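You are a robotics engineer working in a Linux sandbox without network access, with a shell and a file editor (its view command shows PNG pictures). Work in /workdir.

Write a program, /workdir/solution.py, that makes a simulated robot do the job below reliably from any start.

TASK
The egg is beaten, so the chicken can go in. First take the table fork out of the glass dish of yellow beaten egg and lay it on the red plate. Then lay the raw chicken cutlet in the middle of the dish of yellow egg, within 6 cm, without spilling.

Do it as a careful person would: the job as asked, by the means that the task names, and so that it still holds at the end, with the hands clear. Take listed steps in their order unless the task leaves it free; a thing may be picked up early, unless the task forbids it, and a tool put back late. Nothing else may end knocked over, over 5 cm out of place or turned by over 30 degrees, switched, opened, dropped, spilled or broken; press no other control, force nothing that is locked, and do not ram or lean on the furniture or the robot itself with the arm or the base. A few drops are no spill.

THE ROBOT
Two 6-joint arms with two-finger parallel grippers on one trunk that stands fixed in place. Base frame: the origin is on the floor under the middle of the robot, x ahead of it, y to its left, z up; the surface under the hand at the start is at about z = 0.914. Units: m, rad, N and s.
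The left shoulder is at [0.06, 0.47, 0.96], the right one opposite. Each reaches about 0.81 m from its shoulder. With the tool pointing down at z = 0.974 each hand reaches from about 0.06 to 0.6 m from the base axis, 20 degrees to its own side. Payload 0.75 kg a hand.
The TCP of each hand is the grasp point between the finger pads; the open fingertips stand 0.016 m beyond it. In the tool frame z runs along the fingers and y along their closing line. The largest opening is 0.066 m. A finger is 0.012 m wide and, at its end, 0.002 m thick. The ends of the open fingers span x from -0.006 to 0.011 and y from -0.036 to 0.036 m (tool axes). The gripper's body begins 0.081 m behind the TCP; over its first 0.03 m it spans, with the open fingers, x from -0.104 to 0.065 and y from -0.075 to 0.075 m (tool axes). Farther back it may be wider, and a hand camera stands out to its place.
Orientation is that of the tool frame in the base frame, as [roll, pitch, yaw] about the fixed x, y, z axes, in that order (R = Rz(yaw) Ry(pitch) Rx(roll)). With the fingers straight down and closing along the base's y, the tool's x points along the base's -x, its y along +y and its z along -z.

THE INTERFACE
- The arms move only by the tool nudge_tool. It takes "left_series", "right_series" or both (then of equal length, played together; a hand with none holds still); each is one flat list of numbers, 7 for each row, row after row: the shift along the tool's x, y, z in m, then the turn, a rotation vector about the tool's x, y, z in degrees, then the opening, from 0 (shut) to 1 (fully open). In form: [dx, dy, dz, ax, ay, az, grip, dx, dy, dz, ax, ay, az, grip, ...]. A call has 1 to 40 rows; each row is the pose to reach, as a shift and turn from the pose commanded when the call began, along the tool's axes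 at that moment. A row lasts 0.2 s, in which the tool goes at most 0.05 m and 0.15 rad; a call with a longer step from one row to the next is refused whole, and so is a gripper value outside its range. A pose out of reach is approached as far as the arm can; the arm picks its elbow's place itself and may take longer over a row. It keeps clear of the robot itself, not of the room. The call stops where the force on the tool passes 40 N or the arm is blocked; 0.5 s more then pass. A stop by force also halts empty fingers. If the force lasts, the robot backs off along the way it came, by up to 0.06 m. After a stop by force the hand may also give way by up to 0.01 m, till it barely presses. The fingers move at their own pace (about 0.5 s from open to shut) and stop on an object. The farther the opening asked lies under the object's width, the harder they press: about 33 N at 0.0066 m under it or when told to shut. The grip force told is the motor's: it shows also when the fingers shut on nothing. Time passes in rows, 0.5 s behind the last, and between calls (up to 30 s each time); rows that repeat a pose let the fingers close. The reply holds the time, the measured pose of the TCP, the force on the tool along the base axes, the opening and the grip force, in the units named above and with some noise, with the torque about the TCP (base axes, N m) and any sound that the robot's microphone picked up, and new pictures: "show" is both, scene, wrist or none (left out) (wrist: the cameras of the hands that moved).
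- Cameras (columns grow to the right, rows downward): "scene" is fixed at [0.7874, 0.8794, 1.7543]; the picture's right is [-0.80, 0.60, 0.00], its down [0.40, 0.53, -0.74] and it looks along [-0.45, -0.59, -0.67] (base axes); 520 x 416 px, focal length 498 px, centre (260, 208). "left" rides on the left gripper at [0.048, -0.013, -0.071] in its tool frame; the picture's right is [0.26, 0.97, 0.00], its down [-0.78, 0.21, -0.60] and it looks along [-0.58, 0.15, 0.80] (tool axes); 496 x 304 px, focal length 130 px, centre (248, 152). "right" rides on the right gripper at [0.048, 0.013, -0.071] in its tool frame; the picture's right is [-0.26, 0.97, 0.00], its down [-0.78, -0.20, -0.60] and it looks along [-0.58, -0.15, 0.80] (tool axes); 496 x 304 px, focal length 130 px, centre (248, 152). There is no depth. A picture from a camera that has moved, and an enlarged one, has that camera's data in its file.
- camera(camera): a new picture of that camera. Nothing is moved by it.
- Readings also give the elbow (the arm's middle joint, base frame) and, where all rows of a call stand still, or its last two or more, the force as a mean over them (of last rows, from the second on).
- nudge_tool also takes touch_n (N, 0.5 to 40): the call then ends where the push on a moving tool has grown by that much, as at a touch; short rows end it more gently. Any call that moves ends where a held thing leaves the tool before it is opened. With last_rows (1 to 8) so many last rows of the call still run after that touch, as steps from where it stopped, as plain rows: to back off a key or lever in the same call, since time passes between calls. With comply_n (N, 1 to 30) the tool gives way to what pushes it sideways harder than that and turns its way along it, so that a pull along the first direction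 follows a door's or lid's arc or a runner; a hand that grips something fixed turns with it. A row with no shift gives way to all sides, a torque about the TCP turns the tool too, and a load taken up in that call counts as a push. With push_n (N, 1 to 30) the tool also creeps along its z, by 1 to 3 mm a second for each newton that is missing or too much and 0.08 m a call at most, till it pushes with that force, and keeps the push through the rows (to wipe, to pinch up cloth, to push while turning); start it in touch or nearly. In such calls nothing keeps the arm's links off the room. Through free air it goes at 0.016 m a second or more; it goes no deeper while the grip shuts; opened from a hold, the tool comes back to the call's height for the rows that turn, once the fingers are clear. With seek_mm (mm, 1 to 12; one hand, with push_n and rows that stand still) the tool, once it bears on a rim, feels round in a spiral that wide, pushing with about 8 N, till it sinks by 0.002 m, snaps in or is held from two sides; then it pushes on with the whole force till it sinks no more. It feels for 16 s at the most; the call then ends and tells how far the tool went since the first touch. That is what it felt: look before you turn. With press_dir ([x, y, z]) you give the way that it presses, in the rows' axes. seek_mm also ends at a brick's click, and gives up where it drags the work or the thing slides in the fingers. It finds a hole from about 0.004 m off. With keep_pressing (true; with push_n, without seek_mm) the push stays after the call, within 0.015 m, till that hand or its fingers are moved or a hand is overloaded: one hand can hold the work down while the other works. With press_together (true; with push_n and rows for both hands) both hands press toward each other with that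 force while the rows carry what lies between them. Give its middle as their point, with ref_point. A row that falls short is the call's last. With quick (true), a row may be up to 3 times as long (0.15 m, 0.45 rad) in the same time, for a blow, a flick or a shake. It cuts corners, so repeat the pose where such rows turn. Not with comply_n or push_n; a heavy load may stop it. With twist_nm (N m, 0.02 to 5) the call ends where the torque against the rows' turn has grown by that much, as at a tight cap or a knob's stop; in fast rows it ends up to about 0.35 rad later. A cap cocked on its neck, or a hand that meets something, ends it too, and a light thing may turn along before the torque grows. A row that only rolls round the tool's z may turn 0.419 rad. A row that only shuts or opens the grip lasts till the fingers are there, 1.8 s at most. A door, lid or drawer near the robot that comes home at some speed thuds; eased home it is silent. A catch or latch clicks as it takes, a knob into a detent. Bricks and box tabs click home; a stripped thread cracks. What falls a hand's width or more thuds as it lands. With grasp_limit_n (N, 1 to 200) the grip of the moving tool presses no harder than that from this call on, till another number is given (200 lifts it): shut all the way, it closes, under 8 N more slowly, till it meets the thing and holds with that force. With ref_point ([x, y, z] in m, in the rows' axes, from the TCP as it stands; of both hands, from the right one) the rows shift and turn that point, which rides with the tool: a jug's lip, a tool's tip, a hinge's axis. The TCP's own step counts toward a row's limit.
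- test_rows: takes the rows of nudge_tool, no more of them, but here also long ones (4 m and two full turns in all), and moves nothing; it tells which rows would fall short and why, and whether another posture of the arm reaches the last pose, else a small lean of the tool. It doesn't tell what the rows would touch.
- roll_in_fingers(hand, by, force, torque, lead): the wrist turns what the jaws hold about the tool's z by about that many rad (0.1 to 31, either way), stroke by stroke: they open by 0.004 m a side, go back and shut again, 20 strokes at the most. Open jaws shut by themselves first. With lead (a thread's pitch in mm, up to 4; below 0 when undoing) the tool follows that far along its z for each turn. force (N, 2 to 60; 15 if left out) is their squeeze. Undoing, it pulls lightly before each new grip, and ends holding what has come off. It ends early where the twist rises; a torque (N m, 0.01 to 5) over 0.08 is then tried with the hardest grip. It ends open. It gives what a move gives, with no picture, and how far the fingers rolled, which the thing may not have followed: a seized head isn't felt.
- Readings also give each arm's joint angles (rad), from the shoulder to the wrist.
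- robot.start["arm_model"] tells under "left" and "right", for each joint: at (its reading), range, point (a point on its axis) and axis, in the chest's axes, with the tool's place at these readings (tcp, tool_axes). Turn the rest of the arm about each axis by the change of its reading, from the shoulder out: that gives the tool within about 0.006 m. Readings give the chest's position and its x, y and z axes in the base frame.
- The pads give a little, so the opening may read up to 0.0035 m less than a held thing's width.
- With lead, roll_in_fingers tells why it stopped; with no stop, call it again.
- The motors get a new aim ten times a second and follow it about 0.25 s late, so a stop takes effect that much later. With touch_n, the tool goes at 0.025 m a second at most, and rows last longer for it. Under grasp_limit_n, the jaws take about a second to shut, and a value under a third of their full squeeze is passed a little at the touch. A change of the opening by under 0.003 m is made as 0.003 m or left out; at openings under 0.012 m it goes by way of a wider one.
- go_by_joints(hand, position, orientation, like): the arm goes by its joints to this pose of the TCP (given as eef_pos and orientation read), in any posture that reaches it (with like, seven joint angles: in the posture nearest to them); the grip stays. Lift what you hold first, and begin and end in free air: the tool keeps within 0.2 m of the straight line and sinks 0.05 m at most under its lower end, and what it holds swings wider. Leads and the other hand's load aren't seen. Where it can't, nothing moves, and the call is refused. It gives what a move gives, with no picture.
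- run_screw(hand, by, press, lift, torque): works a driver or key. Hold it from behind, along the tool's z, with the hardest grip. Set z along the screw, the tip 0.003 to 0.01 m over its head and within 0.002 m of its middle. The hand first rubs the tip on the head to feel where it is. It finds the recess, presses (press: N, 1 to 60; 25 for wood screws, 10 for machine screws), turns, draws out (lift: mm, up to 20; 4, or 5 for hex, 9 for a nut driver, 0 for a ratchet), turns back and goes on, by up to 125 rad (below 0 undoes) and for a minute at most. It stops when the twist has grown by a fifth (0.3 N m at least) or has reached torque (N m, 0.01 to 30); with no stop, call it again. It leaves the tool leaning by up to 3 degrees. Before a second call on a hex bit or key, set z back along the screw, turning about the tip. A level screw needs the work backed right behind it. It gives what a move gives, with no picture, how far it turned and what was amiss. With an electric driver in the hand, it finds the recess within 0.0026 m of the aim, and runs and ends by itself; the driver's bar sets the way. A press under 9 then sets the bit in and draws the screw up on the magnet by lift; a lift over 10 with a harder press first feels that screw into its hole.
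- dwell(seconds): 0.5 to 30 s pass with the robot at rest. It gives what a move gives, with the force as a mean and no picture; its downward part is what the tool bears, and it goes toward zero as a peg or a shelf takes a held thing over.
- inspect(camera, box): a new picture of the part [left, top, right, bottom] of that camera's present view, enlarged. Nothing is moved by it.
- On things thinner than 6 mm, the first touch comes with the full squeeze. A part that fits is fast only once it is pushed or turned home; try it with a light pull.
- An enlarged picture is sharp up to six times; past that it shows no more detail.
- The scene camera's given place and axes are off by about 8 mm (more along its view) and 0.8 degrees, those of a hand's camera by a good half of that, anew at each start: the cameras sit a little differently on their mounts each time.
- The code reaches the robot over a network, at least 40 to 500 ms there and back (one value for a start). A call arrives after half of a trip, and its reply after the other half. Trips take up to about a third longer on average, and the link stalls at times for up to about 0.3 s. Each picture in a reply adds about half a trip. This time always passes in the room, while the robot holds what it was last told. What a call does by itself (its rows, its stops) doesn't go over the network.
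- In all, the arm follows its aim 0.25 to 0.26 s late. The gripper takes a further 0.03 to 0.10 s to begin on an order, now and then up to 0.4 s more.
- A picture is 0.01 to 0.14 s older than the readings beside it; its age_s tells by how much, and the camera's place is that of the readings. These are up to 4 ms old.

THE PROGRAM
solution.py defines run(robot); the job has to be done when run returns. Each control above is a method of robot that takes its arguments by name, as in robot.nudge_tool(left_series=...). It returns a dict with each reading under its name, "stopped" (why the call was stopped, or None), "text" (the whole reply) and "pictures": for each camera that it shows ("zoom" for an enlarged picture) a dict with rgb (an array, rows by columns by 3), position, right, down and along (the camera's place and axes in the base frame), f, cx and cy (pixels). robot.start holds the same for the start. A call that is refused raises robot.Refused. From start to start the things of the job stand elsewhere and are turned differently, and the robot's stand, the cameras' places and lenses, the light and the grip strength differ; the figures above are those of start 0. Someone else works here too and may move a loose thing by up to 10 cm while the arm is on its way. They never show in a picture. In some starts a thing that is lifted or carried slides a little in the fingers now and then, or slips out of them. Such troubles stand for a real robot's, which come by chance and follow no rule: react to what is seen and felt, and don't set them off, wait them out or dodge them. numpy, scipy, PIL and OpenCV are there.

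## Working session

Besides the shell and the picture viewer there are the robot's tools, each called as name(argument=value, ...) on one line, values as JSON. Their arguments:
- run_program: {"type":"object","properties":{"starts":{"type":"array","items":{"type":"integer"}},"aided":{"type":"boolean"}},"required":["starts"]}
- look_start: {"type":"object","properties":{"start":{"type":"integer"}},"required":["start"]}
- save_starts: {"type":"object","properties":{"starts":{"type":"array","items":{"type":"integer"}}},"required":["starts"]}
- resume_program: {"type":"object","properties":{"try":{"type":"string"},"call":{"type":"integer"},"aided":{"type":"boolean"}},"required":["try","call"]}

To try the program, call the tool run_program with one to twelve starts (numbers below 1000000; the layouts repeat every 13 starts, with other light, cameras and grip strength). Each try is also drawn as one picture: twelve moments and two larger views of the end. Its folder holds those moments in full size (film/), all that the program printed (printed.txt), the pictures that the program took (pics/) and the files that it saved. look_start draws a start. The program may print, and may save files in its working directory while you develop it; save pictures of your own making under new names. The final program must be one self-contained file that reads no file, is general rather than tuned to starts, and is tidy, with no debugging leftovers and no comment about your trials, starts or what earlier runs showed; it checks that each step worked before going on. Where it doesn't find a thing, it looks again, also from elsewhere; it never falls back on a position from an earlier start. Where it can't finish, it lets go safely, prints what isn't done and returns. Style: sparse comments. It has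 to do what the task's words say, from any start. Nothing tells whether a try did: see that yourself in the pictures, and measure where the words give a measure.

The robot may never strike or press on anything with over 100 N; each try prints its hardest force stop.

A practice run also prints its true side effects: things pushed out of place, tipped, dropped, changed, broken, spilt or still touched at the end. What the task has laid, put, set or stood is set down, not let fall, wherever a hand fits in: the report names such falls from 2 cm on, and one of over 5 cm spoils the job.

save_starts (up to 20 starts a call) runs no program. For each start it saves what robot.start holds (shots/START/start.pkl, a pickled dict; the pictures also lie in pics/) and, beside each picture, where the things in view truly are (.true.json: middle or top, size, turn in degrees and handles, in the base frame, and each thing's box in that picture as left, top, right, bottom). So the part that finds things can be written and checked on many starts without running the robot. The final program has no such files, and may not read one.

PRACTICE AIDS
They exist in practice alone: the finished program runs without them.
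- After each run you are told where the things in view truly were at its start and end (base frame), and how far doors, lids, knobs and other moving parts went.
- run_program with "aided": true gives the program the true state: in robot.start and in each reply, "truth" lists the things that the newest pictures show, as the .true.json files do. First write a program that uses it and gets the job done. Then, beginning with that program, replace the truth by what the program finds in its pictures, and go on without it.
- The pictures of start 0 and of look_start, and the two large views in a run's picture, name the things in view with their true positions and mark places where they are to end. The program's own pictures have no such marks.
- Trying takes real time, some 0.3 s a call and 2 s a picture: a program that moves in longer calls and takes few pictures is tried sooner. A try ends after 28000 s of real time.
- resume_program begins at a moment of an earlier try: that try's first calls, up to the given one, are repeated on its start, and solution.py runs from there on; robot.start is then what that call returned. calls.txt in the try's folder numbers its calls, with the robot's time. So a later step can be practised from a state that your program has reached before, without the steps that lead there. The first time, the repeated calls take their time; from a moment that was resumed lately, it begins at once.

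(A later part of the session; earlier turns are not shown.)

```bash
cd /workdir/dev && wc -l *.py build.sh && cat build.sh && cat p1_base.py
```

```text
   45 bench.py
   31 exp1.py
   13 exp2.py
   34 fr.py
   45 hooks.py
   11 lib.py
   14 m.py
   27 mkbench.py
   81 p1_base.py
  354 p2_vision.py
  209 p3_arm.py
  196 p4_plan.py
  321 p5_job.py
   11 show.py
   59 u.py
   15 vmap.py
    5 build.sh
 1471 total
#!/bin/bash
cd /workdir
if [ "$1" = final ]; then cat dev/p1_base.py dev/p2_vision.py dev/p3_arm.py dev/p4_plan.py dev/p5_job.py | grep -v ' #D$' > solution.py
else cat dev/p1_base.py dev/p2_vision.py dev/p3_arm.py dev/p4_plan.py ${2:-dev/p5_job.py} dev/hooks.py > solution.py; fi
python3 -c "import ast;ast.parse(open('solution.py').read())"; wc -l solution.py
"""Lays the fork from the egg dish on the red plate, then lays the cutlet in the middle of the egg."""
import contextlib
import itertools
import math
from functools import cached_property, lru_cache

import cv2
import numpy as np
from scipy.optimize import least_squares
from scipy.spatial.transform import Rotation

TOP = 0.914
UP = np.array([0.0, 0.0, 1.0])
WORK_AREA = np.array([[0.2, -0.42], [0.72, 0.58]])
FRONT_EDGE = 0.325
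BACK_ROW, BACK_ROW_TOP = 0.655, 0.975
BOTTLE_GAP, BOTTLE_TOP = 0.22, 1.125

# Round things: the circle that is seen (radius, height, the slant of view at which the side below it shows)
# and the upper surface by radius.
EGG = (0.1055, 0.9275, 0.45)
PLATE = (0.09, 0.942, 1.3)
DISH_SHAPE = ([0, 0.105, 0.116, 0.138, 0.1385], [0.919, 0.919, 0.965, 0.965, TOP])
PLATE_SHAPE = ([0, 0.052, 0.062, 0.09, 0.0905], [0.9205, 0.9205, 0.933, 0.943, TOP])
DISH_TOP = 0.966

# The fork, x from the handle to the tines and z out of its back: x, half width, z.
FORK = np.array([[-0.101, 0.004, -0.005], [-0.097, 0.008, -0.005], [0.010, 0.0032, -0.003],
                 [0.035, 0.0035, 0.002], [0.053, 0.0108, 0.007], [0.066, 0.0122, 0.007],
                 [0.080, 0.0118, 0.003], [0.100, 0.0108, -0.005]])

FINGER_TIP = 0.016
FULL_OPENING = 0.066
FORK_OPENING = 0.036
FORK_MATCH = 0.5
CUTLET_FORCE = 6
PARK_HEIGHT = 1.17


class Trouble(Exception):
    """A step did not work out; the job looks again and retries."""


def turn(vector):
    return Rotation.from_rotvec(vector).as_matrix()


def angle_between(a, b):
    return Rotation.from_matrix(a @ b.T).magnitude()


def wrap(angle):
    return (angle + math.pi) % (2 * math.pi) - math.pi


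def bearing(vector):
    return math.atan2(vector[1], vector[0])


def level(angle):
    return np.array([math.cos(angle), math.sin(angle), 0.0])


def at(point, z):
    return np.array([point[0], point[1], z])


def apart(a, b):
    return math.hypot(a[0] - b[0], a[1] - b[1])


def facing(yaw, lean=0.0):
    """Tool axes with the fingers down and leaning toward yaw; the hand camera looks that way too."""
    return turn(yaw * UP) @ turn([0, math.pi - lean, 0])


def ring(centre, radius, z, count=120):
    a = np.linspace(0, 2 * math.pi, count, endpoint=False)
    return np.stack([centre[0] + radius * np.cos(a), centre[1] + radius * np.sin(a), np.full(count, z)], 1)
```

```bash
cd /workdir/dev && cat p2_vision.py
```

```text
SPOKE=0.5
EDGE,FLANK,BASE,STAIN=0.17,0.7,0.25,0.5
def blur(image, sigma):
    return cv2.GaussianBlur(image, (0, 0), sigma)


def sample(image, uv, outside=0.0):
    """Bilinear values of an image at pixels of shape (rows, columns, 2)."""
    uv = np.clip(uv, -99, 9999).astype(np.float32)
    return cv2.remap(image, uv, None, cv2.INTER_LINEAR, borderValue=(outside,) * 4)


class View:
    """A picture with its camera; `hidden` marks where the own hand is in the way."""

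    def __init__(self, picture):
        self.rgb = np.asarray(picture["rgb"])
        self.place = np.array(picture["position"], float)
        self.axes = np.array([picture["right"], picture["down"], picture["along"]], float).T
        self.f = picture["f"]
        self.middle = np.array([picture["cx"], picture["cy"]]) - 0.5
        self.pivot, self.arm = self.place, None
        self.hidden = np.zeros(self.rgb.shape[:2], np.float32)

    def project(self, points):
        q = (np.asarray(points) - self.place) @ self.axes
        return q[..., :2] / np.maximum(q[..., 2:], 1e-3) * self.f + self.middle

    def on_plane(self, uv, z):
        q = (np.asarray(uv, float) - self.middle) / self.f
        ray = q @ self.axes[:, :2].T + self.axes[:, 2]
        return self.place + ray * (z - self.place[2]) / np.minimum(ray[..., 2:], -1e-3)

    def pixels_per_metre(self, point):
        return self.f / max((point - self.place) @ self.axes[:, 2], 0.03)

    def sees(self, points):
        uv = self.project(points).reshape(1, -1, 2)
        return sample(self.hidden, uv, 1.0)[0] < 0.5

    @cached_property
    def colours(self):
        """Logarithms of red, green and blue, balanced on the pale counter."""
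        log = np.log(blur(self.rgb.astype(np.float32), 0.7) + 12)
        tint = np.stack([log[..., 0] - log[..., 1], log[..., 2] - log[..., 1]], -1)
        pale = (np.abs(tint).max(-1) < 0.3) & (log[..., 1] > 4.5) & (self.rgb.max(-1) < 254)
        if pale.sum() > 200:
            log -= np.median(log[pale] - log[pale][:, 1:2], 0)
        return log

    @cached_property
    def red(self):
        r, g, b = cv2.split(self.colours)
        return np.clip(r - np.maximum(g, b) - np.maximum(g - b, 0), 0, 0.5) / 0.5

    @cached_property
    def yellow(self):
        r, g, b = cv2.split(self.colours)
        return np.clip(np.minimum(r, g) - b - np.maximum(r - g - 0.2, 0), 0, 0.6) / 0.6

    def from_above(self, image, corner, shape, z, cell, outside=0.0):
        cells = np.indices(shape).transpose(1, 2, 0) * cell + corner
        return sample(image, self.project(np.dstack([cells, np.full(shape, z)])), outside)


def blobs(mask, corner, cell):
    """Outlines in metres of the patches of a map from above."""
    found = cv2.findContours(mask.astype(np.uint8), cv2.RETR_EXTERNAL, cv2.CHAIN_APPROX_NONE)[0]
    return [(c[:, 0, ::-1] * cell + corner).astype(np.float32) for c in found if len(c) > 20]


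def spot_disc(view, colour, disc):
    """Rough centre of the disc of that colour, or None."""
    radius, z, _ = disc
    cell, corner = 0.004, WORK_AREA[0] - 0.16
    shape = tuple(((WORK_AREA[1] + 0.16 - corner) / cell).astype(int))
    fill = np.minimum(view.from_above(colour, corner, shape, z, cell) * 1.6, 1)
    reach = np.hypot(*(np.indices((71, 71)) - 35)) * cell
    inner, outer = reach < radius, (reach > radius + 0.004) & (reach < radius + 0.025)
    match = cv2.filter2D(fill, -1, (inner / inner.sum() - outer / outer.sum()).astype(np.float32))[35:-35, 35:-35]
    if match.max() < 0.4:
        return None
    return (np.array(np.unravel_index(match.argmax(), match.shape)) + 35) * cell + corner


def rim_pixels(view, colour, centre, disc, width):
    """Where the colour ends near the disc's outline: pixels, outward normals and which of them count."""
    radius, z, slant = disc
    rim = ring(centre, radius, z)
    sharp = ((view.place - rim) * (rim - at(centre, z))).sum(1) / radius < slant * (view.place[2] - z)
    radii = radius + np.linspace(-width, width, 61)
    spokes = view.project(np.stack([ring(centre, r, z) for r in radii], 1))
    values, clear = sample(colour, spokes), sample(view.hidden, spokes, 1.0) < 0.5
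    span = int(np.clip(0.0025 / width * 30, 2, 12))
    drop = np.zeros_like(values)
    drop[:, span:-span] = (values[:, :-2 * span] - values[:, 2 * span:]) * clear[:, :-2 * span] * clear[:, 2 * span:]
    weights = np.clip(drop - 0.8 * drop.max(1, keepdims=True), 0, None) + 1e-9
    weights *= np.abs(np.arange(61) - drop.argmax(1)[:, None]) <= 2 * span
    pixels = (spokes * weights[..., None]).sum(1) / weights.sum(1)[:, None]
    along = np.roll(spokes[:, 30], 1, 0) - np.roll(spokes[:, 30], -1, 0)
    normals = along[:, ::-1] * [1, -1] / (np.linalg.norm(along, axis=1)[:, None] + 1e-9)
    return pixels, normals, sharp & (drop.max(1) > 0.25)


def fit_disc(view, colour, centre, disc, slack):
    """Fits a level circle of known size, letting the camera tilt and rise within the slack.

    Gives the centre, the tilt and the rise and leaves the view so, or None.
    """
    start = view.place, view.axes

    def misfit(x):
        tilt = turn([x[2], x[3], 0])
        view.place, view.axes = view.pivot + tilt @ (start[0] - view.pivot) + x[4] * UP, tilt @ start[1]
        off = ((view.project(ring(x[:2], *disc[:2])) - pixels) * normals).sum(1)
        return off[good] / view.pixels_per_metre(at(x[:2], disc[1]))

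    def errors(x):
        return np.r_[SPOKE * width / 0.005 * np.arcsinh(np.arcsinh(misfit(x) * 5 / width)), x[2:] / slack]

    x = np.array([centre[0], centre[1], 0, 0, 0])
    for width in (0.035, 0.02, 0.01, 0.006):
        pixels, normals, good = rim_pixels(view, colour, x[:2], disc, width)
        if good.sum() < 30:
            break
        x = least_squares(errors, x, x_scale=0.01).x
        if (np.abs(misfit(x)) < 0.0017).sum() >= 42 and width < 0.01 and (np.abs(x[2:] / slack) < 3.5).all():
            view.pivot = view.pivot + x[4] * UP
            return x[:2], turn([x[2], x[3], 0]), x[4]
    view.place, view.axes = start
    return None


def fork_line(x, side=0.0):
    x = np.asarray(x, float)
    return np.stack([x, side * np.interp(x, FORK[:, 0], FORK[:, 1]), np.interp(x, FORK[:, 0], FORK[:, 2])], -1)


SPINE = fork_line(np.linspace(-0.1, 0.1, 9))


@lru_cache
def fork_cuts(gap, step):
    """Cuts across the fork as four points each (outside, inside, inside, outside), their weights and which must show.

    Two cuts lie past the handle, where no fork should be, and three run lengthwise over its end.
    """
    x = np.r_[np.arange(-0.094, 0.032, step), np.arange(0.04, 0.095, step * 0.7), -0.111, -0.121]
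    width = np.interp(x, FORK[1:, 0], FORK[1:, 1])
    inner = (width - gap).clip(0)
    cuts = np.repeat(fork_line(x)[:, None], 4, 1)
    cuts[..., 1] = np.stack([-width - gap, -inner, inner, width + gap], 1)
    ends = [fork_line(-0.101 + gap * np.array([-1.5, 1.5, 1.5, -1.5])) + [0, y, 0] for y in (-0.002, 0, 0.002)]
    weights = np.r_[np.full(len(x) - 2, step / 0.2), -0.05, -0.05, 0.03, 0.03, 0.03]
    return np.vstack([cuts, ends]), weights, np.r_[(x > -0.1) & (x < 0.056), 1, 1, 1]


def fork_axes(poses):
    """A fork pose is x, y, z, yaw, pitch (tines down) and roll."""
    return Rotation.from_euler("ZYX", np.asarray(poses)[..., 3:]).as_matrix()


def upright(poses):
    return fork_axes(np.asarray(poses) * [1, 1, 1, 1, 1, 0])


def on_fork(poses, points):
    return np.asarray(poses)[..., None, :3] + points @ np.swapaxes(fork_axes(poses), -1, -2)


def ground(points, dish, plate, margin=0.0):
    """The greatest height of counter, dish or plate within the margin round each point."""
    height = np.full(points.shape[:-1], TOP)
    for centre, shape in ((dish, DISH_SHAPE), (plate, PLATE_SHAPE)):
        reach = np.hypot(points[..., 0] - centre[0], points[..., 1] - centre[1])
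        height = np.maximum(height, np.interp(np.clip(shape[0][-2], reach - margin, reach + margin), *shape))
    return height


def at_rest(poses, dish, plate):
    """The poses with the height and pitch at which the fork lies on what is under it."""
    poses = np.array(poses, float, ndmin=2)
    x = np.linspace(-0.1, 0.1, 26)
    under = (fork_line(x)[:, 2] - 0.001) * np.cos(poses[:, 5:]) - 0.002
    way = np.stack([np.cos(poses[:, 3]), np.sin(poses[:, 3])], -1)[:, None]
    rows, slope = np.arange(len(poses)), np.zeros(len(poses))
    for _ in range(2):
        along = x / np.hypot(1, slope)[:, None]
        need = ground(poses[:, None, :2] + along[..., None] * way, dish, plate) - under
        for _ in range(3):
            excess = need + slope[:, None] * along
            back, front = excess[:, :12].argmax(1), excess[:, 13:].argmax(1) + 13
            slope = (need[rows, back] - need[rows, front]) / (along[rows, front] - along[rows, back])
    poses[:, 2] = need[rows, back] + slope * along[rows, back]
    poses[:, 4] = np.arctan(slope)
    return poses


def climb(starts, spread, score, rounds, tries=60):
    """Random local search from each start; the spread narrows round by round."""
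    rng = np.random.default_rng(0)
    best = np.array(starts, float, ndmin=2)
    for k in range(rounds):
        steps = rng.normal(size=(len(best), tries, best.shape[1])) * spread * 0.75 ** k
        steps *= rng.random(steps.shape) < 0.7
        steps[:, 0] = 0
        trial = best[:, None] + steps
        values = score(trial.reshape(-1, best.shape[1])).reshape(len(best), tries)
        best = trial[np.arange(len(best)), values.argmax(1)]
    return best, values.max(1)


class ForkFinder:
    """Looks for the fork's shape among the thin grey things of a view; a match is about 1 at best."""

    def __init__(self, view, dish, plate, near):
        self.view, self.dish, self.plate = view, dish, plate
        seen = view.sees(near)
        scales = [view.pixels_per_metre(point) for point in (near[seen] if seen.any() else near)]
        self.scale, size = min(scales), min(int(0.025 * max(scales)) * 2 + 1, 151)
        behind = cv2.medianBlur(np.ascontiguousarray(view.rgb), size).astype(np.float32)
        power = ((np.log(blur(view.rgb.astype(np.float32), 0.6) + 12) - np.log(behind + 12)) ** 2).mean(-1)
        tint = ((np.ptp(view.colours, axis=-1) - 0.1) / 0.25).clip(0, 1)
        gaps = cv2.getStructuringElement(cv2.MORPH_ELLIPSE, (int(0.003 * self.scale) * 2 + 1,) * 2)
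        thin = cv2.morphologyEx(power / (power + EDGE ** 2) * (1 - tint), cv2.MORPH_CLOSE, gaps)
        dark = ((90 - behind.max(-1)) / 30).clip(0, 1)
        self.maps = np.dstack([thin, np.minimum(tint, 1 - thin), np.maximum(view.hidden, 0.7 * dark)]).astype(np.float32)
        self.smoothed = lru_cache(lambda gap: blur(self.maps, max(0.45 * gap * self.scale, 0.4)))

    def match(self, poses, gap, step=0.005):
        cuts, weights, needed = fork_cuts(gap, step)
        points = on_fork(poses, cuts.reshape(-1, 3))
        values = sample(self.smoothed(gap), self.view.project(points), 1.0).reshape(len(poses), -1, 4, 3)
        thin, tint, hidden = values.transpose(3, 2, 0, 1)
        strip = (thin[1] + thin[2]) / 2 - 0.3 * (thin[0] + thin[3]) - 0.4 * np.maximum(thin[0], thin[3])
        strip = strip.clip(0) * (1 + FLANK * np.minimum(tint[0], tint[3]))
        middle = points[:, 1::4]
        in_egg = np.hypot(middle[..., 0] - self.dish[0], middle[..., 1] - self.dish[1]) < EGG[0]
        dry = np.where(in_egg, middle[..., 2] - EGG[1], 1) / 0.004
        lack = (BASE + STAIN * (tint[1] + tint[2]) / 2) * needed
        evidence = strip * (dry + 1.3).clip(0, 1) - lack * dry.clip(0, 1)
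        return (evidence * (1 - np.maximum(hidden[0], hidden[3]))) @ weights

    def refine(self, pose):
        """The best matching pose close to the given one, and its match."""
        slack = np.array([0.004, 0.004, 0.002, 0.03, 0.02, 0.15])
        best = np.tile(pose, (4, 1))
        for gap, share in ((0.0018, 1.0), (0.001, 0.4)):
            def score(poses):
                return self.match(poses, gap) - 0.012 * (((poses - pose) / slack) ** 2).sum(1)
            best, values = climb(best, slack * share, score, 8, 100)
        best = best[values.argmax()]
        return best, float(self.match(best[None], 0.0018)[0])

    def search(self, centre, radius, yaws=np.radians(np.arange(0, 360, 3)), likely_roll=0.0):
        """The best resting pose with its middle within the radius, and its match."""
        along, across = np.meshgrid(np.arange(-radius, radius, 0.014), np.arange(-radius, radius, 0.004))
        inside = np.hypot(along, across) < radius
        grid = np.stack([along[inside], across[inside]], 1)
        fits = []
        for roll in (0, math.pi):
            seeds = []
            for yaw in yaws:
                poses = np.zeros((len(grid), 6))
                poses[:, :2], poses[:, 3], poses[:, 5] = grid @ turn(yaw * UP)[:2, :2].T + centre[:2], yaw, roll
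                poses = at_rest(poses, self.dish, self.plate)
                values = self.match(poses, 0.0035, 0.014)
                seeds += [(values[k], poses[k]) for k in np.argsort(-values)[:4]]
            seeds = [pose for _, pose in sorted(seeds, key=lambda seed: -seed[0])[:50]]
            best, values = climb(seeds, np.array([0.006, 0.006, 0, 0.035, 0, 0]),
                                 lambda poses: self.match(at_rest(poses, self.dish, self.plate), 0.0022, 0.008), 6, 40)
            fits += [self.refine(pose) for pose in at_rest(best[np.argsort(-values)[:3]], self.dish, self.plate)]
        self.fits = fits #D
        return max(fits, key=lambda fit: fit[1] + 0.03 * math.cos(fit[0][5] - likely_roll))


def finger_outline(opening):
    """Points on the fingertips' silhouettes in the tool frame, points beside them, and the side of the dark."""
    points, beside, sides = [], [], []
    for sign in (-1, 1):
        y = sign * (opening / 2 + 0.001)
        corners = np.array([[0.0105, y + sign * 0.008, -0.003], [0.006, y + sign * 0.0006, 0.017],
                            [0.006, y, 0.017], [-0.0045, y, 0.017], [-0.0077, y, -0.003]])
        for k in (0, 2, 3):
            share = np.linspace(0.12, 0.88, 7)[:, None]
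            points.append(corners[k] + share * (corners[k + 1] - corners[k]))
            beside.append(corners[k] + (share + 0.02) * (corners[k + 1] - corners[k]))
            sides += [sign] * 7
    return np.vstack(points), np.vstack(beside), np.array(sides)


def fit_mount(view, tcp, axes, opening):
    """How far the hand camera sits from its stated place (tool axes), judged by the dark fingertips."""
    points, beside, sides = finger_outline(opening)
    light = blur(np.log(view.rgb.max(-1).astype(np.float32) + 10), 0.8)
    spread = np.array([0.005, 0.004, 0.007])

    def contrast(shifts, gap):
        uv = view.project(tcp + (points - shifts[:, None]) @ axes.T)
        way = view.project(tcp + (beside - shifts[:, None]) @ axes.T) - uv
        out = way[..., ::-1] * [-1, 1] / np.linalg.norm(way, axis=-1, keepdims=True) * sides[:, None] * gap
        return np.clip(sample(light, uv + out) - sample(light, uv - out), -0.2, 0.9).mean(1)

    best = np.random.default_rng(0).normal(size=(12, 3)) * spread
    for gap, share in ((0.03, 1.0), (0.012, 0.3), (0.004, 0.1)):
        best, values = climb(best, spread * share, lambda shifts: contrast(shifts, gap * view.f), 6)
    best = best[values.argmax()]
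    return best, float(contrast(best[None], 0.012 * view.f)[0])


def hand_mask(view, tcp, axes, opening):
    mask = np.zeros(view.rgb.shape[:2], np.uint8)
    sections = [(0.018, -0.005, 0.007, 0.003), (-0.015, -0.010, 0.014, 0.014), (-0.045, -0.016, 0.02, 0.035),
                (-0.06, -0.05, 0.012, 0.06)]
    for sign in (-1, 1):
        for pair in zip(sections, sections[1:]):
            corners = np.array([[x, sign * (opening / 2 + y), z] for z, x0, x1, thick in pair
                                for x in (x0, x1) for y in (0, thick)])
            uv = np.clip(view.project(tcp + corners @ axes.T), -5000, 5000)
            cv2.fillConvexPoly(mask, cv2.convexHull(uv.round().astype(np.int32)), 1)
    size = int(view.f / 60) * 2 + 1
    return cv2.dilate(mask, np.ones((size, size), np.uint8)).astype(np.float32)


def find_cutlet(view, near, radius, dish, plate, z=TOP + 0.006):
    """Outline of the cutlet from above, within the radius of a point, or None."""
    cell, corner = 0.001, np.asarray(near[:2]) - radius - 0.06
    shape = (int(2 * (radius + 0.06) / cell),) * 2
    r, g, b = cv2.split(view.from_above(view.colours, corner, shape, z, cell))
    hidden = view.from_above(view.hidden, corner, shape, z, cell, 1.0) > 0.5
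    points = np.dstack([np.indices(shape).transpose(1, 2, 0) * cell + corner, np.full(shape, z)])

    def covered_by(centre, disc, margin):
        seen = view.on_plane(view.project(points), disc[1])
        return np.hypot(seen[..., 0] - centre[0], seen[..., 1] - centre[1]) < disc[0] + margin

    over_egg = covered_by(dish, EGG, 0.014)
    meat = np.where(over_egg, r - g > 0.07 + 0.4 * np.maximum(g - b, 0), (r - g > 0.12) & (r - b > 0.16))
    meat &= ~hidden & ~covered_by(plate, PLATE, 0.004) & (r > 3.9)
    disc = cv2.getStructuringElement(cv2.MORPH_ELLIPSE, (7, 7))
    meat = cv2.morphologyEx(cv2.morphologyEx(meat.astype(np.uint8), cv2.MORPH_CLOSE, disc), cv2.MORPH_OPEN, disc)
    found = []
    for outline in blobs(meat, corner, cell):
        area, longest = cv2.contourArea(outline), 2 * cv2.minEnclosingCircle(outline)[1]
        if 0.0012 < area < 0.008 and longest < 0.13 and apart(middle_of(outline), near) < radius:
            found.append((abs(math.log(area / 0.004)) + 0.5 * apart(middle_of(outline), near) / radius, outline))
    return min(found, key=lambda item: item[0])[1].astype(float) if found else None


def middle_of(outline):
    moments = cv2.moments(np.asarray(outline, np.float32) * 1000)
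    return np.array([moments["m10"], moments["m01"]]) / moments["m00"] / 1000
```

```bash
cd /workdir/dev && cat p3_arm.py p4_plan.py
```

```text
def split_turn(axes):
    """Tool axes as a yaw and a lean from pointing straight down."""
    off = axes @ facing(0).T
    _, _, z, w = Rotation.from_matrix(off).as_quat()
    yaw = 2 * math.atan2(z, w)
    return yaw, Rotation.from_matrix(turn(-yaw * UP) @ off).as_rotvec()


def between(start, end):
    """Poses from start to end, close enough together for one row each."""
    rotation = Rotation.from_matrix(end[1] @ start[1].T).as_rotvec()
    count = math.ceil(max(np.linalg.norm(end[0] - start[0]) / 0.049, np.linalg.norm(rotation) / 0.148, 0.1))
    return [(start[0] + (end[0] - start[0]) * k / count, turn(rotation * k / count) @ start[1])
            for k in range(1, count + 1)]


def zoom_box(view, points):
    """A box of the view that holds the points, in the picture's proportions."""
    size = np.array(view.rgb.shape[1::-1], float)
    uv = np.clip(view.project(points), 0, size)
    low, high = uv.min(0), uv.max(0)
    extent = size * np.clip(((high - low) / size).max() + 0.04, 0.18, 1)
    corner = np.clip((low + high - extent) / 2, 0, size - extent)
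    return [int(v) for v in np.r_[corner, corner + extent]]


class Arm:
    """One arm. Poses are the readings, corrected by what its camera has shown of their error."""

    REACH = 0.572

    def __init__(self, robot, readings, side):
        self.robot, self.readings, self.side = robot, readings, side
        model = readings["arm_model"][side]
        points = np.array(model["point"])
        self.shoulder = points[1] + readings["chest position"]
        self.upper = np.linalg.norm(points[3] - points[1])
        self.fore = np.linalg.norm(points[5] - points[3])
        self.hand = np.linalg.norm(model["tcp"] - points[5])
        self.grip = 1.0
        self.tilt, self.levelled = np.eye(3), False
        self.aim = self.read_pose()
        self.lag = np.array([[-0.004, -0.024, -0.012, -0.005, -0.012, -0.005], [0.004, 0.014, 0.008, 0.005, 0.002, 0.005]])
        self.first_view = View(readings["pictures"][side])
        self.camera_place = self.axes.T @ (self.first_view.place - self.tcp)
        self.camera_axes = self.axes.T @ self.first_view.axes
        self.mount, self.mount_match = fit_mount(self.first_view, self.tcp, self.axes, self.opening)
        self.mount_match = min(self.mount_match, 0.6)

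    def read_pose(self):
        angles = self.readings[self.side + "_orientation"]
        return np.array(self.readings[self.side + "_eef_pos"]), Rotation.from_euler("xyz", angles).as_matrix()

    @property
    def tcp(self):
        return self.read_pose()[0]

    @property
    def axes(self):
        return self.tilt @ self.read_pose()[1]

    @property
    def pose(self):
        return self.tcp, self.axes

    @property
    def opening(self):
        return self.readings[self.side + "_opening"]

    def links(self, tcp, axes):
        """The wrist's place from the shoulder, the forearm's direction and the elbow's axis."""
        wrist = tcp - self.hand * axes[..., 2] - self.shoulder
        reach = np.linalg.norm(wrist, axis=-1, keepdims=True)
        out = wrist * [1, 1, 0] / np.linalg.norm(wrist[..., :2], axis=-1, keepdims=True)
        drop = np.arccos(np.minimum((reach ** 2 + self.fore ** 2 - self.upper ** 2) / (2 * reach * self.fore), 0.995))
        slope = np.arcsin(wrist[..., 2:] / reach) - drop
        return wrist, out * np.cos(slope) + UP * np.sin(slope), np.cross(UP, out)

    def posture(self, tcp, axes):
        """Distance of the wrist from the shoulder, forearm roll, wrist bend and wrist roll."""
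        wrist, forearm, side = self.links(tcp, axes)
        x, y, z = ((forearm * axes[..., k]).sum(-1) for k in range(3))
        across, below = ((way * axes[..., 2]).sum(-1) for way in (side, np.cross(side, forearm)))
        return np.linalg.norm(wrist, axis=-1), np.arctan2(across, below), np.arccos(z.clip(-1, 1)), np.arctan2(y, -x)

    def jacobian(self, tcp, axes):
        wrist, forearm, side = self.links(tcp, axes)
        bend = np.cross(forearm, axes[:, 2])
        spins = np.array([UP, side, side, forearm, bend / np.linalg.norm(bend), axes[:, 2]])
        places = self.shoulder + np.array([0 * wrist, 0 * wrist, wrist - self.fore * forearm, wrist, wrist, wrist])
        return np.hstack([np.cross(spins, tcp - places), spins]).T

    def joint_steps(self, start, end):
        change = np.r_[end[0] - start[0], Rotation.from_matrix(end[1] @ start[1].T).as_rotvec()]
        return np.linalg.solve(self.jacobian(*start), change)

    def strain(self, tcp, axes):
        """Zero for an easy pose, about one at a limit of the arm and steeply more past it."""
        reach, forearm, bend, roll = self.posture(tcp, axes)
        shares = np.array([(reach - 0.5) / (self.REACH - 0.5), (0.3 - reach) / 0.08, (abs(forearm) - 0.8) / 0.9,
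                           (0.8 - bend) / 0.45, (bend - 1.85) / 0.22, (abs(roll) - 2.4) / 0.45]).clip(0)
        return (shares ** 2 + 100 * (shares - 1).clip(0)).sum(0)

    def route(self, first, last, pace, pivot=np.zeros(3)):
        """Poses that take the pivot (tool axes) straight there, turning the way the wrist allows."""
        (yaw0, lean0), (yaw1, lean1) = split_turn(first[1]), split_turn(last[1])
        start, end = first[0] + first[1] @ pivot, last[0] + last[1] @ pivot
        short, routes = wrap(yaw1 - yaw0), []
        for swing in (short, short - math.copysign(2 * math.pi, short)):
            rotation = abs(swing) + np.linalg.norm(lean1 - lean0)
            travel = np.linalg.norm(end - start) + rotation * np.linalg.norm(pivot)
            count = math.ceil(max(travel / pace, rotation / min(pace * 4, 0.135), 0.1) * 1.25 + 0.4)
            ramp = np.minimum(np.minimum(np.arange(count), np.arange(count)[::-1]) + 1, max(count / 5, 1))
            share = np.r_[0, np.cumsum(ramp) / ramp.sum()][:, None]
            axes = turn((yaw0 + share * swing) * UP) @ turn(lean0 + share * (lean1 - lean0)) @ facing(0)
            tcps = start + share * (end - start) - axes @ pivot
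            routes.append([(self.within_reach(*pose), pose[1]) for pose in zip(tcps[1:], axes[1:])])
            if np.abs(np.diff(self.posture(tcps, axes)[3])).max() < 3:
                return routes[-1]
        return routes[0]

    def within_reach(self, tcp, axes):
        wrist = tcp - self.hand * axes[:, 2] - self.shoulder
        spare = math.sqrt((self.REACH + 0.012) ** 2 - wrist[2] ** 2) - math.hypot(*wrist[:2])
        return tcp + level(bearing(wrist)) * min(spare, 0)

    def send(self, aims, **options):
        tcp, axes = self.aim
        rows = [np.r_[axes.T @ (p - tcp), Rotation.from_matrix(axes.T @ a).as_rotvec(degrees=True), self.grip]
                for p, a in aims]
        series = {self.side + "_series": [float(v) for v in np.ravel(rows)]}
        reply = self.robot.nudge_tool(show="none", **series, **options)
        self.readings.update(reply)
        fell_short = any("out of reach" in key for key in reply)
        self.aim = self.read_pose() if reply["stopped"] or fell_short else aims[-1]
        if reply["stopped"]:
            raise Trouble(f"the {self.side} arm was stopped: {reply['stopped']}")

    def play(self, poses, **options):
        """Follows the poses, aiming each joint ahead by the lag that friction gives it."""
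        last = self.read_pose()
        lead = self.joint_steps(last, self.aim)
        aims, run = [self.aim], np.zeros(6)
        for tcp, axes in poses:
            pose = tcp, self.tilt.T @ axes
            step = self.joint_steps(last, pose)
            run = np.where(run * step > 0, run + step, step)
            wanted = np.where(run > 0, self.lag[1], self.lag[0])
            lead = np.where(np.abs(run) > 0.002, wanted, lead)
            ahead = self.jacobian(*pose) @ lead
            aims += between(aims[-1], (pose[0] + ahead[:3], turn(ahead[3:]) @ pose[1]))
            last = pose
        for first in range(1, len(aims), 40):
            self.send(aims[first:first + 40], **options)
        found = self.joint_steps(self.read_pose(), self.aim)
        moved = np.abs(run) > np.abs(found - lead) + 0.002
        for way in (0, 1):
            self.lag[way] += 0.7 * moved * ((run > 0) == way) * (np.clip(found, -0.06, 0.06) - self.lag[way])
        if _VERBOSE: print('   err',((self.tcp-poses[-1][0])*1000).round(1),'run',run.round(3),'found',found.round(3)) #D

    def move(self, tcp, axes=None, pace=0.04, within=0.008, tries=3):
        """Goes straight there, then makes up for what the soft joints have left over."""
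        axes = self.axes if axes is None else axes
        tcp = self.within_reach(np.asarray(tcp, float), axes)
        for _ in range(tries):
            if np.linalg.norm(self.tcp - tcp) < within and angle_between(self.axes, axes) < 0.03 + 3 * within:
                break
            self.play(self.route(self.pose, (tcp, axes), pace))

    def set_grip(self, width, force=None, rows=1):
        self.grip = width / FULL_OPENING
        self.send([self.aim] * rows, **({"grasp_limit_n": force} if force else {}))

    def mounted(self, view):
        """Puts the view's camera where it truly is, and gives the tool's pose for it."""
        axes = view.axes @ self.camera_axes.T
        tcp = view.place - axes @ self.camera_place
        axes = self.tilt @ axes
        view.place, view.axes = tcp + axes @ (self.camera_place + self.mount), axes @ self.camera_axes
        return tcp, axes

    def look(self, points):
        """An enlarged view of the points from the hand's camera."""
        whole = self.first_view
        whole.place, whole.axes = self.tcp + self.axes @ self.camera_place, self.axes @ self.camera_axes
        tips = self.tcp + np.array([[x, y, 0.01] for x in (-0.02, 0.02) for y in (-0.05, 0.05)]) @ self.axes.T
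        box = zoom_box(whole, np.vstack([points, tips]))
        view = View(self.robot.inspect(camera=self.side, box=box)["pictures"]["zoom"])
        tcp, axes = self.mounted(view)
        if self.mount_match < 0.8 and self.opening > 0.06:
            view.place = view.place - axes @ self.mount
            mount, match = fit_mount(view, tcp, axes, self.opening)
            if match > self.mount_match:
                self.mount, self.mount_match = mount, match
            view.place = view.place + axes @ self.mount
        view.hidden = hand_mask(view, tcp, axes, self.opening)
        view.pivot, view.arm = tcp, self
        return view

    def level_on(self, view, colour, centre, disc):
        """Finds the disc in the view and learns from it how the hand is truly tilted. Gives its centre or None."""
        slack = 0.02 if self.levelled else 0.06
        fit = fit_disc(view, colour, centre, disc, [slack, slack, 0.001])
        if fit is None:
            return None
        self.tilt, self.levelled = fit[1] @ self.tilt, True
        return fit[0]


def hand_points(opening):
    """Fingertips and the rest of the hand in the tool frame."""
    def corners(xs, ys, z):
        return [[x, side * y, z] for x in xs for y in ys for side in (-1, 1)]

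    rest = corners((-0.012, 0.018), [opening / 2 + 0.016], -0.025) + corners((-0.04, 0.04), [0.04], -0.2)
    for z in (-0.081, -0.12):
        rest += corners((-0.04, 0.01, 0.065), (0.025, 0.075), z) + corners([-0.104], [0.035], z)
    return np.array(corners((-0.005, 0.006), (0.004, opening / 2 + 0.002), FINGER_TIP)), np.array(rest)


def placed(tcp, axes, points):
    return tcp[..., None, :] + points @ np.swapaxes(axes, -1, -2)


class Counter:
    """Where the things were last seen, and what that leaves free."""

    def __init__(self):
        self.dish = self.plate = self.cutlet = self.fork = None
        self.fork_laid = False
        self.left_end = WORK_AREA[1, 1]

    def ground(self, points, margin=0.0):
        return ground(points, self.dish, self.plate, margin)

    def at_rest(self, poses):
        return at_rest(poses, self.dish, self.plate)

    def headroom(self, points, margin):
        """Height of the points over everything, with the bottles to the left and the dishes at the back."""
        left = (points[..., 1] - self.left_end) * 10 + TOP
        back = (points[..., 0] - BACK_ROW) * 10 + TOP
        floor = np.maximum(np.minimum(left, BOTTLE_TOP), np.minimum(back, BACK_ROW_TOP))
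        if self.fork_laid:
            along, across, _ = np.moveaxis((points - self.fork[:3]) @ turn(self.fork[3] * UP), -1, 0)
            over_fork = (np.abs(along) < 0.105 + margin) & (np.abs(across) < 0.012 + margin)
            floor = np.maximum(floor, over_fork * (self.fork[2] + 0.01))
        return (points[..., 2] - np.maximum(floor, self.ground(points, margin))).min(-1)

    def hand_room(self, tcp, axes, opening):
        """Room under the fingertips, and under the rest of the hand."""
        tips, rest = hand_points(opening)
        return self.headroom(placed(tcp, axes, tips), 0.007), self.headroom(placed(tcp, axes, rest), 0.015) - 0.012

    def from_cutlet(self, points):
        """How near the points come to the cutlet's middle."""
        if self.cutlet is None:
            return np.ones(points.shape[:-2])
        return np.linalg.norm(points[..., :2] - self.cutlet, axis=-1).min(-1)

    def is_bare(self, points):
        """Whether all the points lie over bare counter, well inside its front edge."""
        bare = (self.ground(points, 0.03) <= TOP) & (points[..., 0] > FRONT_EDGE) & (points[..., 0] < BACK_ROW - 0.03)
        return bare.all(-1) & (self.from_cutlet(points) > 0.08)


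def grasp_costs(counter, arm, tcp, axes, opening):
    """Cost of each tool pose, and how far it has to be raised for the fingertips to stay free."""
    tips, rest = counter.hand_room(tcp, axes, opening)
    raised = (-tips).clip(0)
    return arm.strain(tcp, axes) + 5000 * (-rest - raised).clip(0), raised


def raise_cost(raised, most):
    return 2 * (raised / most) ** 2 + 5000 * (raised - most).clip(0)


class ForkPlan:
    """The cheapest way of the fork to the plate, by way of the bare counter where one grip can't reach."""

    LIMIT = 40
    BITE = 0.013

    def __init__(self, counter, arms):
        self.counter, self.arms = counter, arms
        self.roll = math.pi * (math.cos(counter.fork[5]) < 0)
        grasps = np.array(list(itertools.product((-0.08, -0.066, -0.045, -0.02, 0.005, 0.024), range(-45, 50, 5), (0, 1))))
        self.spots = grasps[:, 0]
        self.axes = np.array([facing(0, math.radians(lean)) @ turn(flip * math.pi * UP) for _, lean, flip in grasps])
        self.liking = 0.8 * (grasps[:, 1] / 45) ** 2 + 3 * (self.spots + 0.08)
        self.poses, extra, final = self.resting_places()
        costs, self.rolls, raised = self.rate(*self.on_handle(self.poses))
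        self.laying = costs + raise_cost(raised, 0.014)
        taking = costs + raise_cost(raised, 0.008)
        self.onward = np.where(final, extra, math.inf)
        self.onward = np.array([extra[k] + (0 if final[k] else self.totals(taking[:, k], self.rolls[:, k]).min())
                                for k in range(len(extra))])

    def resting_places(self):
        """Fork poses on the plate and on the bare counter, their costs, and which are on the plate.

        A far plate is reached with the handle on its rim and the tines still a little up.
        """
        counter = self.counter
        back, yaw, tipped = np.array(list(itertools.product(
            (0.012, 0.028, 0.04), np.radians(range(0, 360, 10)), np.radians((0, 7, 14, 21, 28))))).T
        on_plate = np.zeros((len(back), 6)) + [*counter.plate, 0, 0, 0, self.roll]
        on_plate[:, :4] += np.stack([-back * np.cos(yaw), -back * np.sin(yaw), 0 * yaw, yaw], 1)
        on_plate = counter.at_rest(on_plate)
        on_plate[:, 2] += (PLATE[0] - back) * np.sin(tipped)
        on_plate[:, 4] -= tipped
        crowding = 2 * ((0.1 - counter.from_cutlet(on_fork(on_plate, SPINE))).clip(0) / 0.04) ** 2
        aside = np.array([[x, y, 0, yaw, 0, self.roll] for x in np.arange(0.35, 0.61, 0.04)
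                          for y in np.arange(-0.2, 0.17, 0.04) for yaw in np.radians(range(0, 360, 30))])
        aside = counter.at_rest(aside)[counter.is_bare(on_fork(aside, SPINE))]
        costs = np.r_[crowding + 30 * np.abs(back - 0.028) + (tipped / 0.2) ** 2, np.full(len(aside), 12)]
        return np.vstack([on_plate, aside]), costs, np.arange(len(costs)) < len(on_plate)

    def on_handle(self, poses):
        """Tool poses of all the grasps on forks at the poses; the fingers stay level however the fork is rolled."""
        axes = upright(poses)[..., None, :, :] @ self.axes
        return on_fork(poses, fork_line(self.spots)) - axes[..., 2] * (FINGER_TIP - self.BITE), axes

    def rate(self, tcp, axes):
        costs, raised = zip(*(grasp_costs(self.counter, arm, tcp, axes, FORK_OPENING) for arm in self.arms))
        return np.array(costs), np.array([arm.posture(tcp, axes)[3] for arm in self.arms]), raised[0]

    def totals(self, taking, rolls):
        """The whole way's cost for each arm and grasp, from what it costs them to take the fork."""
        open_to = np.isfinite(self.onward)
        turning = 0.15 * (self.rolls[:, open_to] - rolls[:, None]) ** 2
        return taking + self.liking + (self.laying[:, open_to] + self.onward[open_to, None] + turning).min(1)

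    def pick(self, favourite=None):
        """The arm and grasp, and the tool pose with which to take the fork."""
        tcp, axes = self.on_handle(self.counter.fork)
        costs, rolls, raised = self.rate(tcp, axes)
        total = self.totals(costs + raise_cost(raised, 0.008), rolls)
        if favourite is not None:
            total[favourite] -= 1
        choice = np.unravel_index(total.argmin(), total.shape)
        if total[choice] > self.LIMIT:
            raise Trouble("no hand can take the fork and reach the plate")
        grasp = choice[1]
        self.total, self.raised = total[choice], raised[grasp] #D
        return choice, (tcp[grasp] + max(raised[grasp] - 0.002, 0) * UP, axes[grasp])

    def lay(self, arm, place, axes):
        """The fork pose and tool pose for laying it down, with the tool at this pose in the fork's frame."""
        frames = upright(self.poses)
        tcp, axes = self.poses[:, :3] + frames @ place, frames @ axes
        costs, raised = grasp_costs(self.counter, arm, tcp, axes, FORK_OPENING)
        turning = 0.15 * (arm.posture(tcp, axes)[3] - arm.posture(*arm.pose)[3]) ** 2
        best = (costs + raise_cost(raised, 0.014) + self.onward + turning).argmin()
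        self.raised = raised[best] #D
        return self.poses[best], (tcp[best] + (raised[best] + 0.001) * UP, axes[best])


def cutlet_grasp(counter, arm, outline):
    """Cost and tool pose of the best pinch through the cutlet's middle, with both fingertips equally low."""
    middle, options = middle_of(outline), []
    for yaw in np.radians(np.arange(0, 360, 5)):
        ahead, across = level(yaw), level(yaw + math.pi / 2)
        along, aside = (outline - middle) @ ahead[:2], (outline - middle) @ across[:2]
        for shift in (-0.005, 0, 0.005):
            chord = aside[np.abs(along - shift) < 0.005]
            spot = at(middle, 0) + ahead * shift + across * (chord.max() + chord.min()) / 2
            spot[2] = counter.ground(spot) + 0.001
            cost = (max(np.ptp(chord) - 0.063, 0) / 0.01) ** 2 + 40 * abs(shift)
            for lean in np.radians(np.arange(0, 50, 5)):
                axes = facing(yaw, lean)
                tcp = spot - axes[:, 2] * FINGER_TIP + 0.005 * math.sin(lean) * UP
                options.append((cost + 2 * lean ** 2, tcp, axes))
    liking, tcp, axes = (np.array(part) for part in zip(*options))
    costs, raised = grasp_costs(counter, arm, tcp, axes, FULL_OPENING)
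    total = costs + raise_cost(raised, 0.008) + liking + 0.15 * np.linalg.norm(axes - arm.axes, axis=(1, 2))
    best = total.argmin()
    return total[best], (tcp[best] + raised[best] * UP, axes[best])


def find_way(counter, arm, goal, pace, load=None):
    """The easiest of a few ways to the goal that keep the hand and its load (tool axes) off everything."""
    start = arm.pose
    pivot = np.zeros(3) if load is None else load.mean(0)
    first, last = (tcp + axes @ pivot for tcp, axes in (start, goal))
    ways = [[goal]]
    for spot, rise in itertools.product((first, (first + last) / 2, last, at(counter.dish - [0.02, 0.09], 0)),
                                        (0, 0.05, 0.12)):
        spot = at(spot, max(first[2], last[2]) + rise)
        stops = [(at(first, spot[2]), start[1]), (spot, start[1]), (spot, goal[1]), (at(last, spot[2]), goal[1])]
        ways.append([(point - axes @ pivot, axes) for point, axes in stops] + [goal])
    best = math.inf, None
    for stops in ways:
        poses = [pose for leg in zip([start] + stops, stops) for pose in arm.route(*leg, pace, pivot)]
        tcp, axes = (np.array(part) for part in zip(*poses))
        tips, rest = counter.hand_room(tcp, axes, arm.opening)
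        room = np.minimum(tips - 0.008, rest)
        if load is not None:
            room = np.minimum(room, counter.headroom(placed(tcp, axes, load), 0.015) - 0.008)
        cost = 0.05 * (1 + 0.3 * arm.strain(tcp, axes)).sum() + 1000 * (-room).clip(0).max()
        best = min(best, (cost, poses), key=lambda option: option[0])
    counter.way = best[0], len(best[1]) #D
    return best[1]
```

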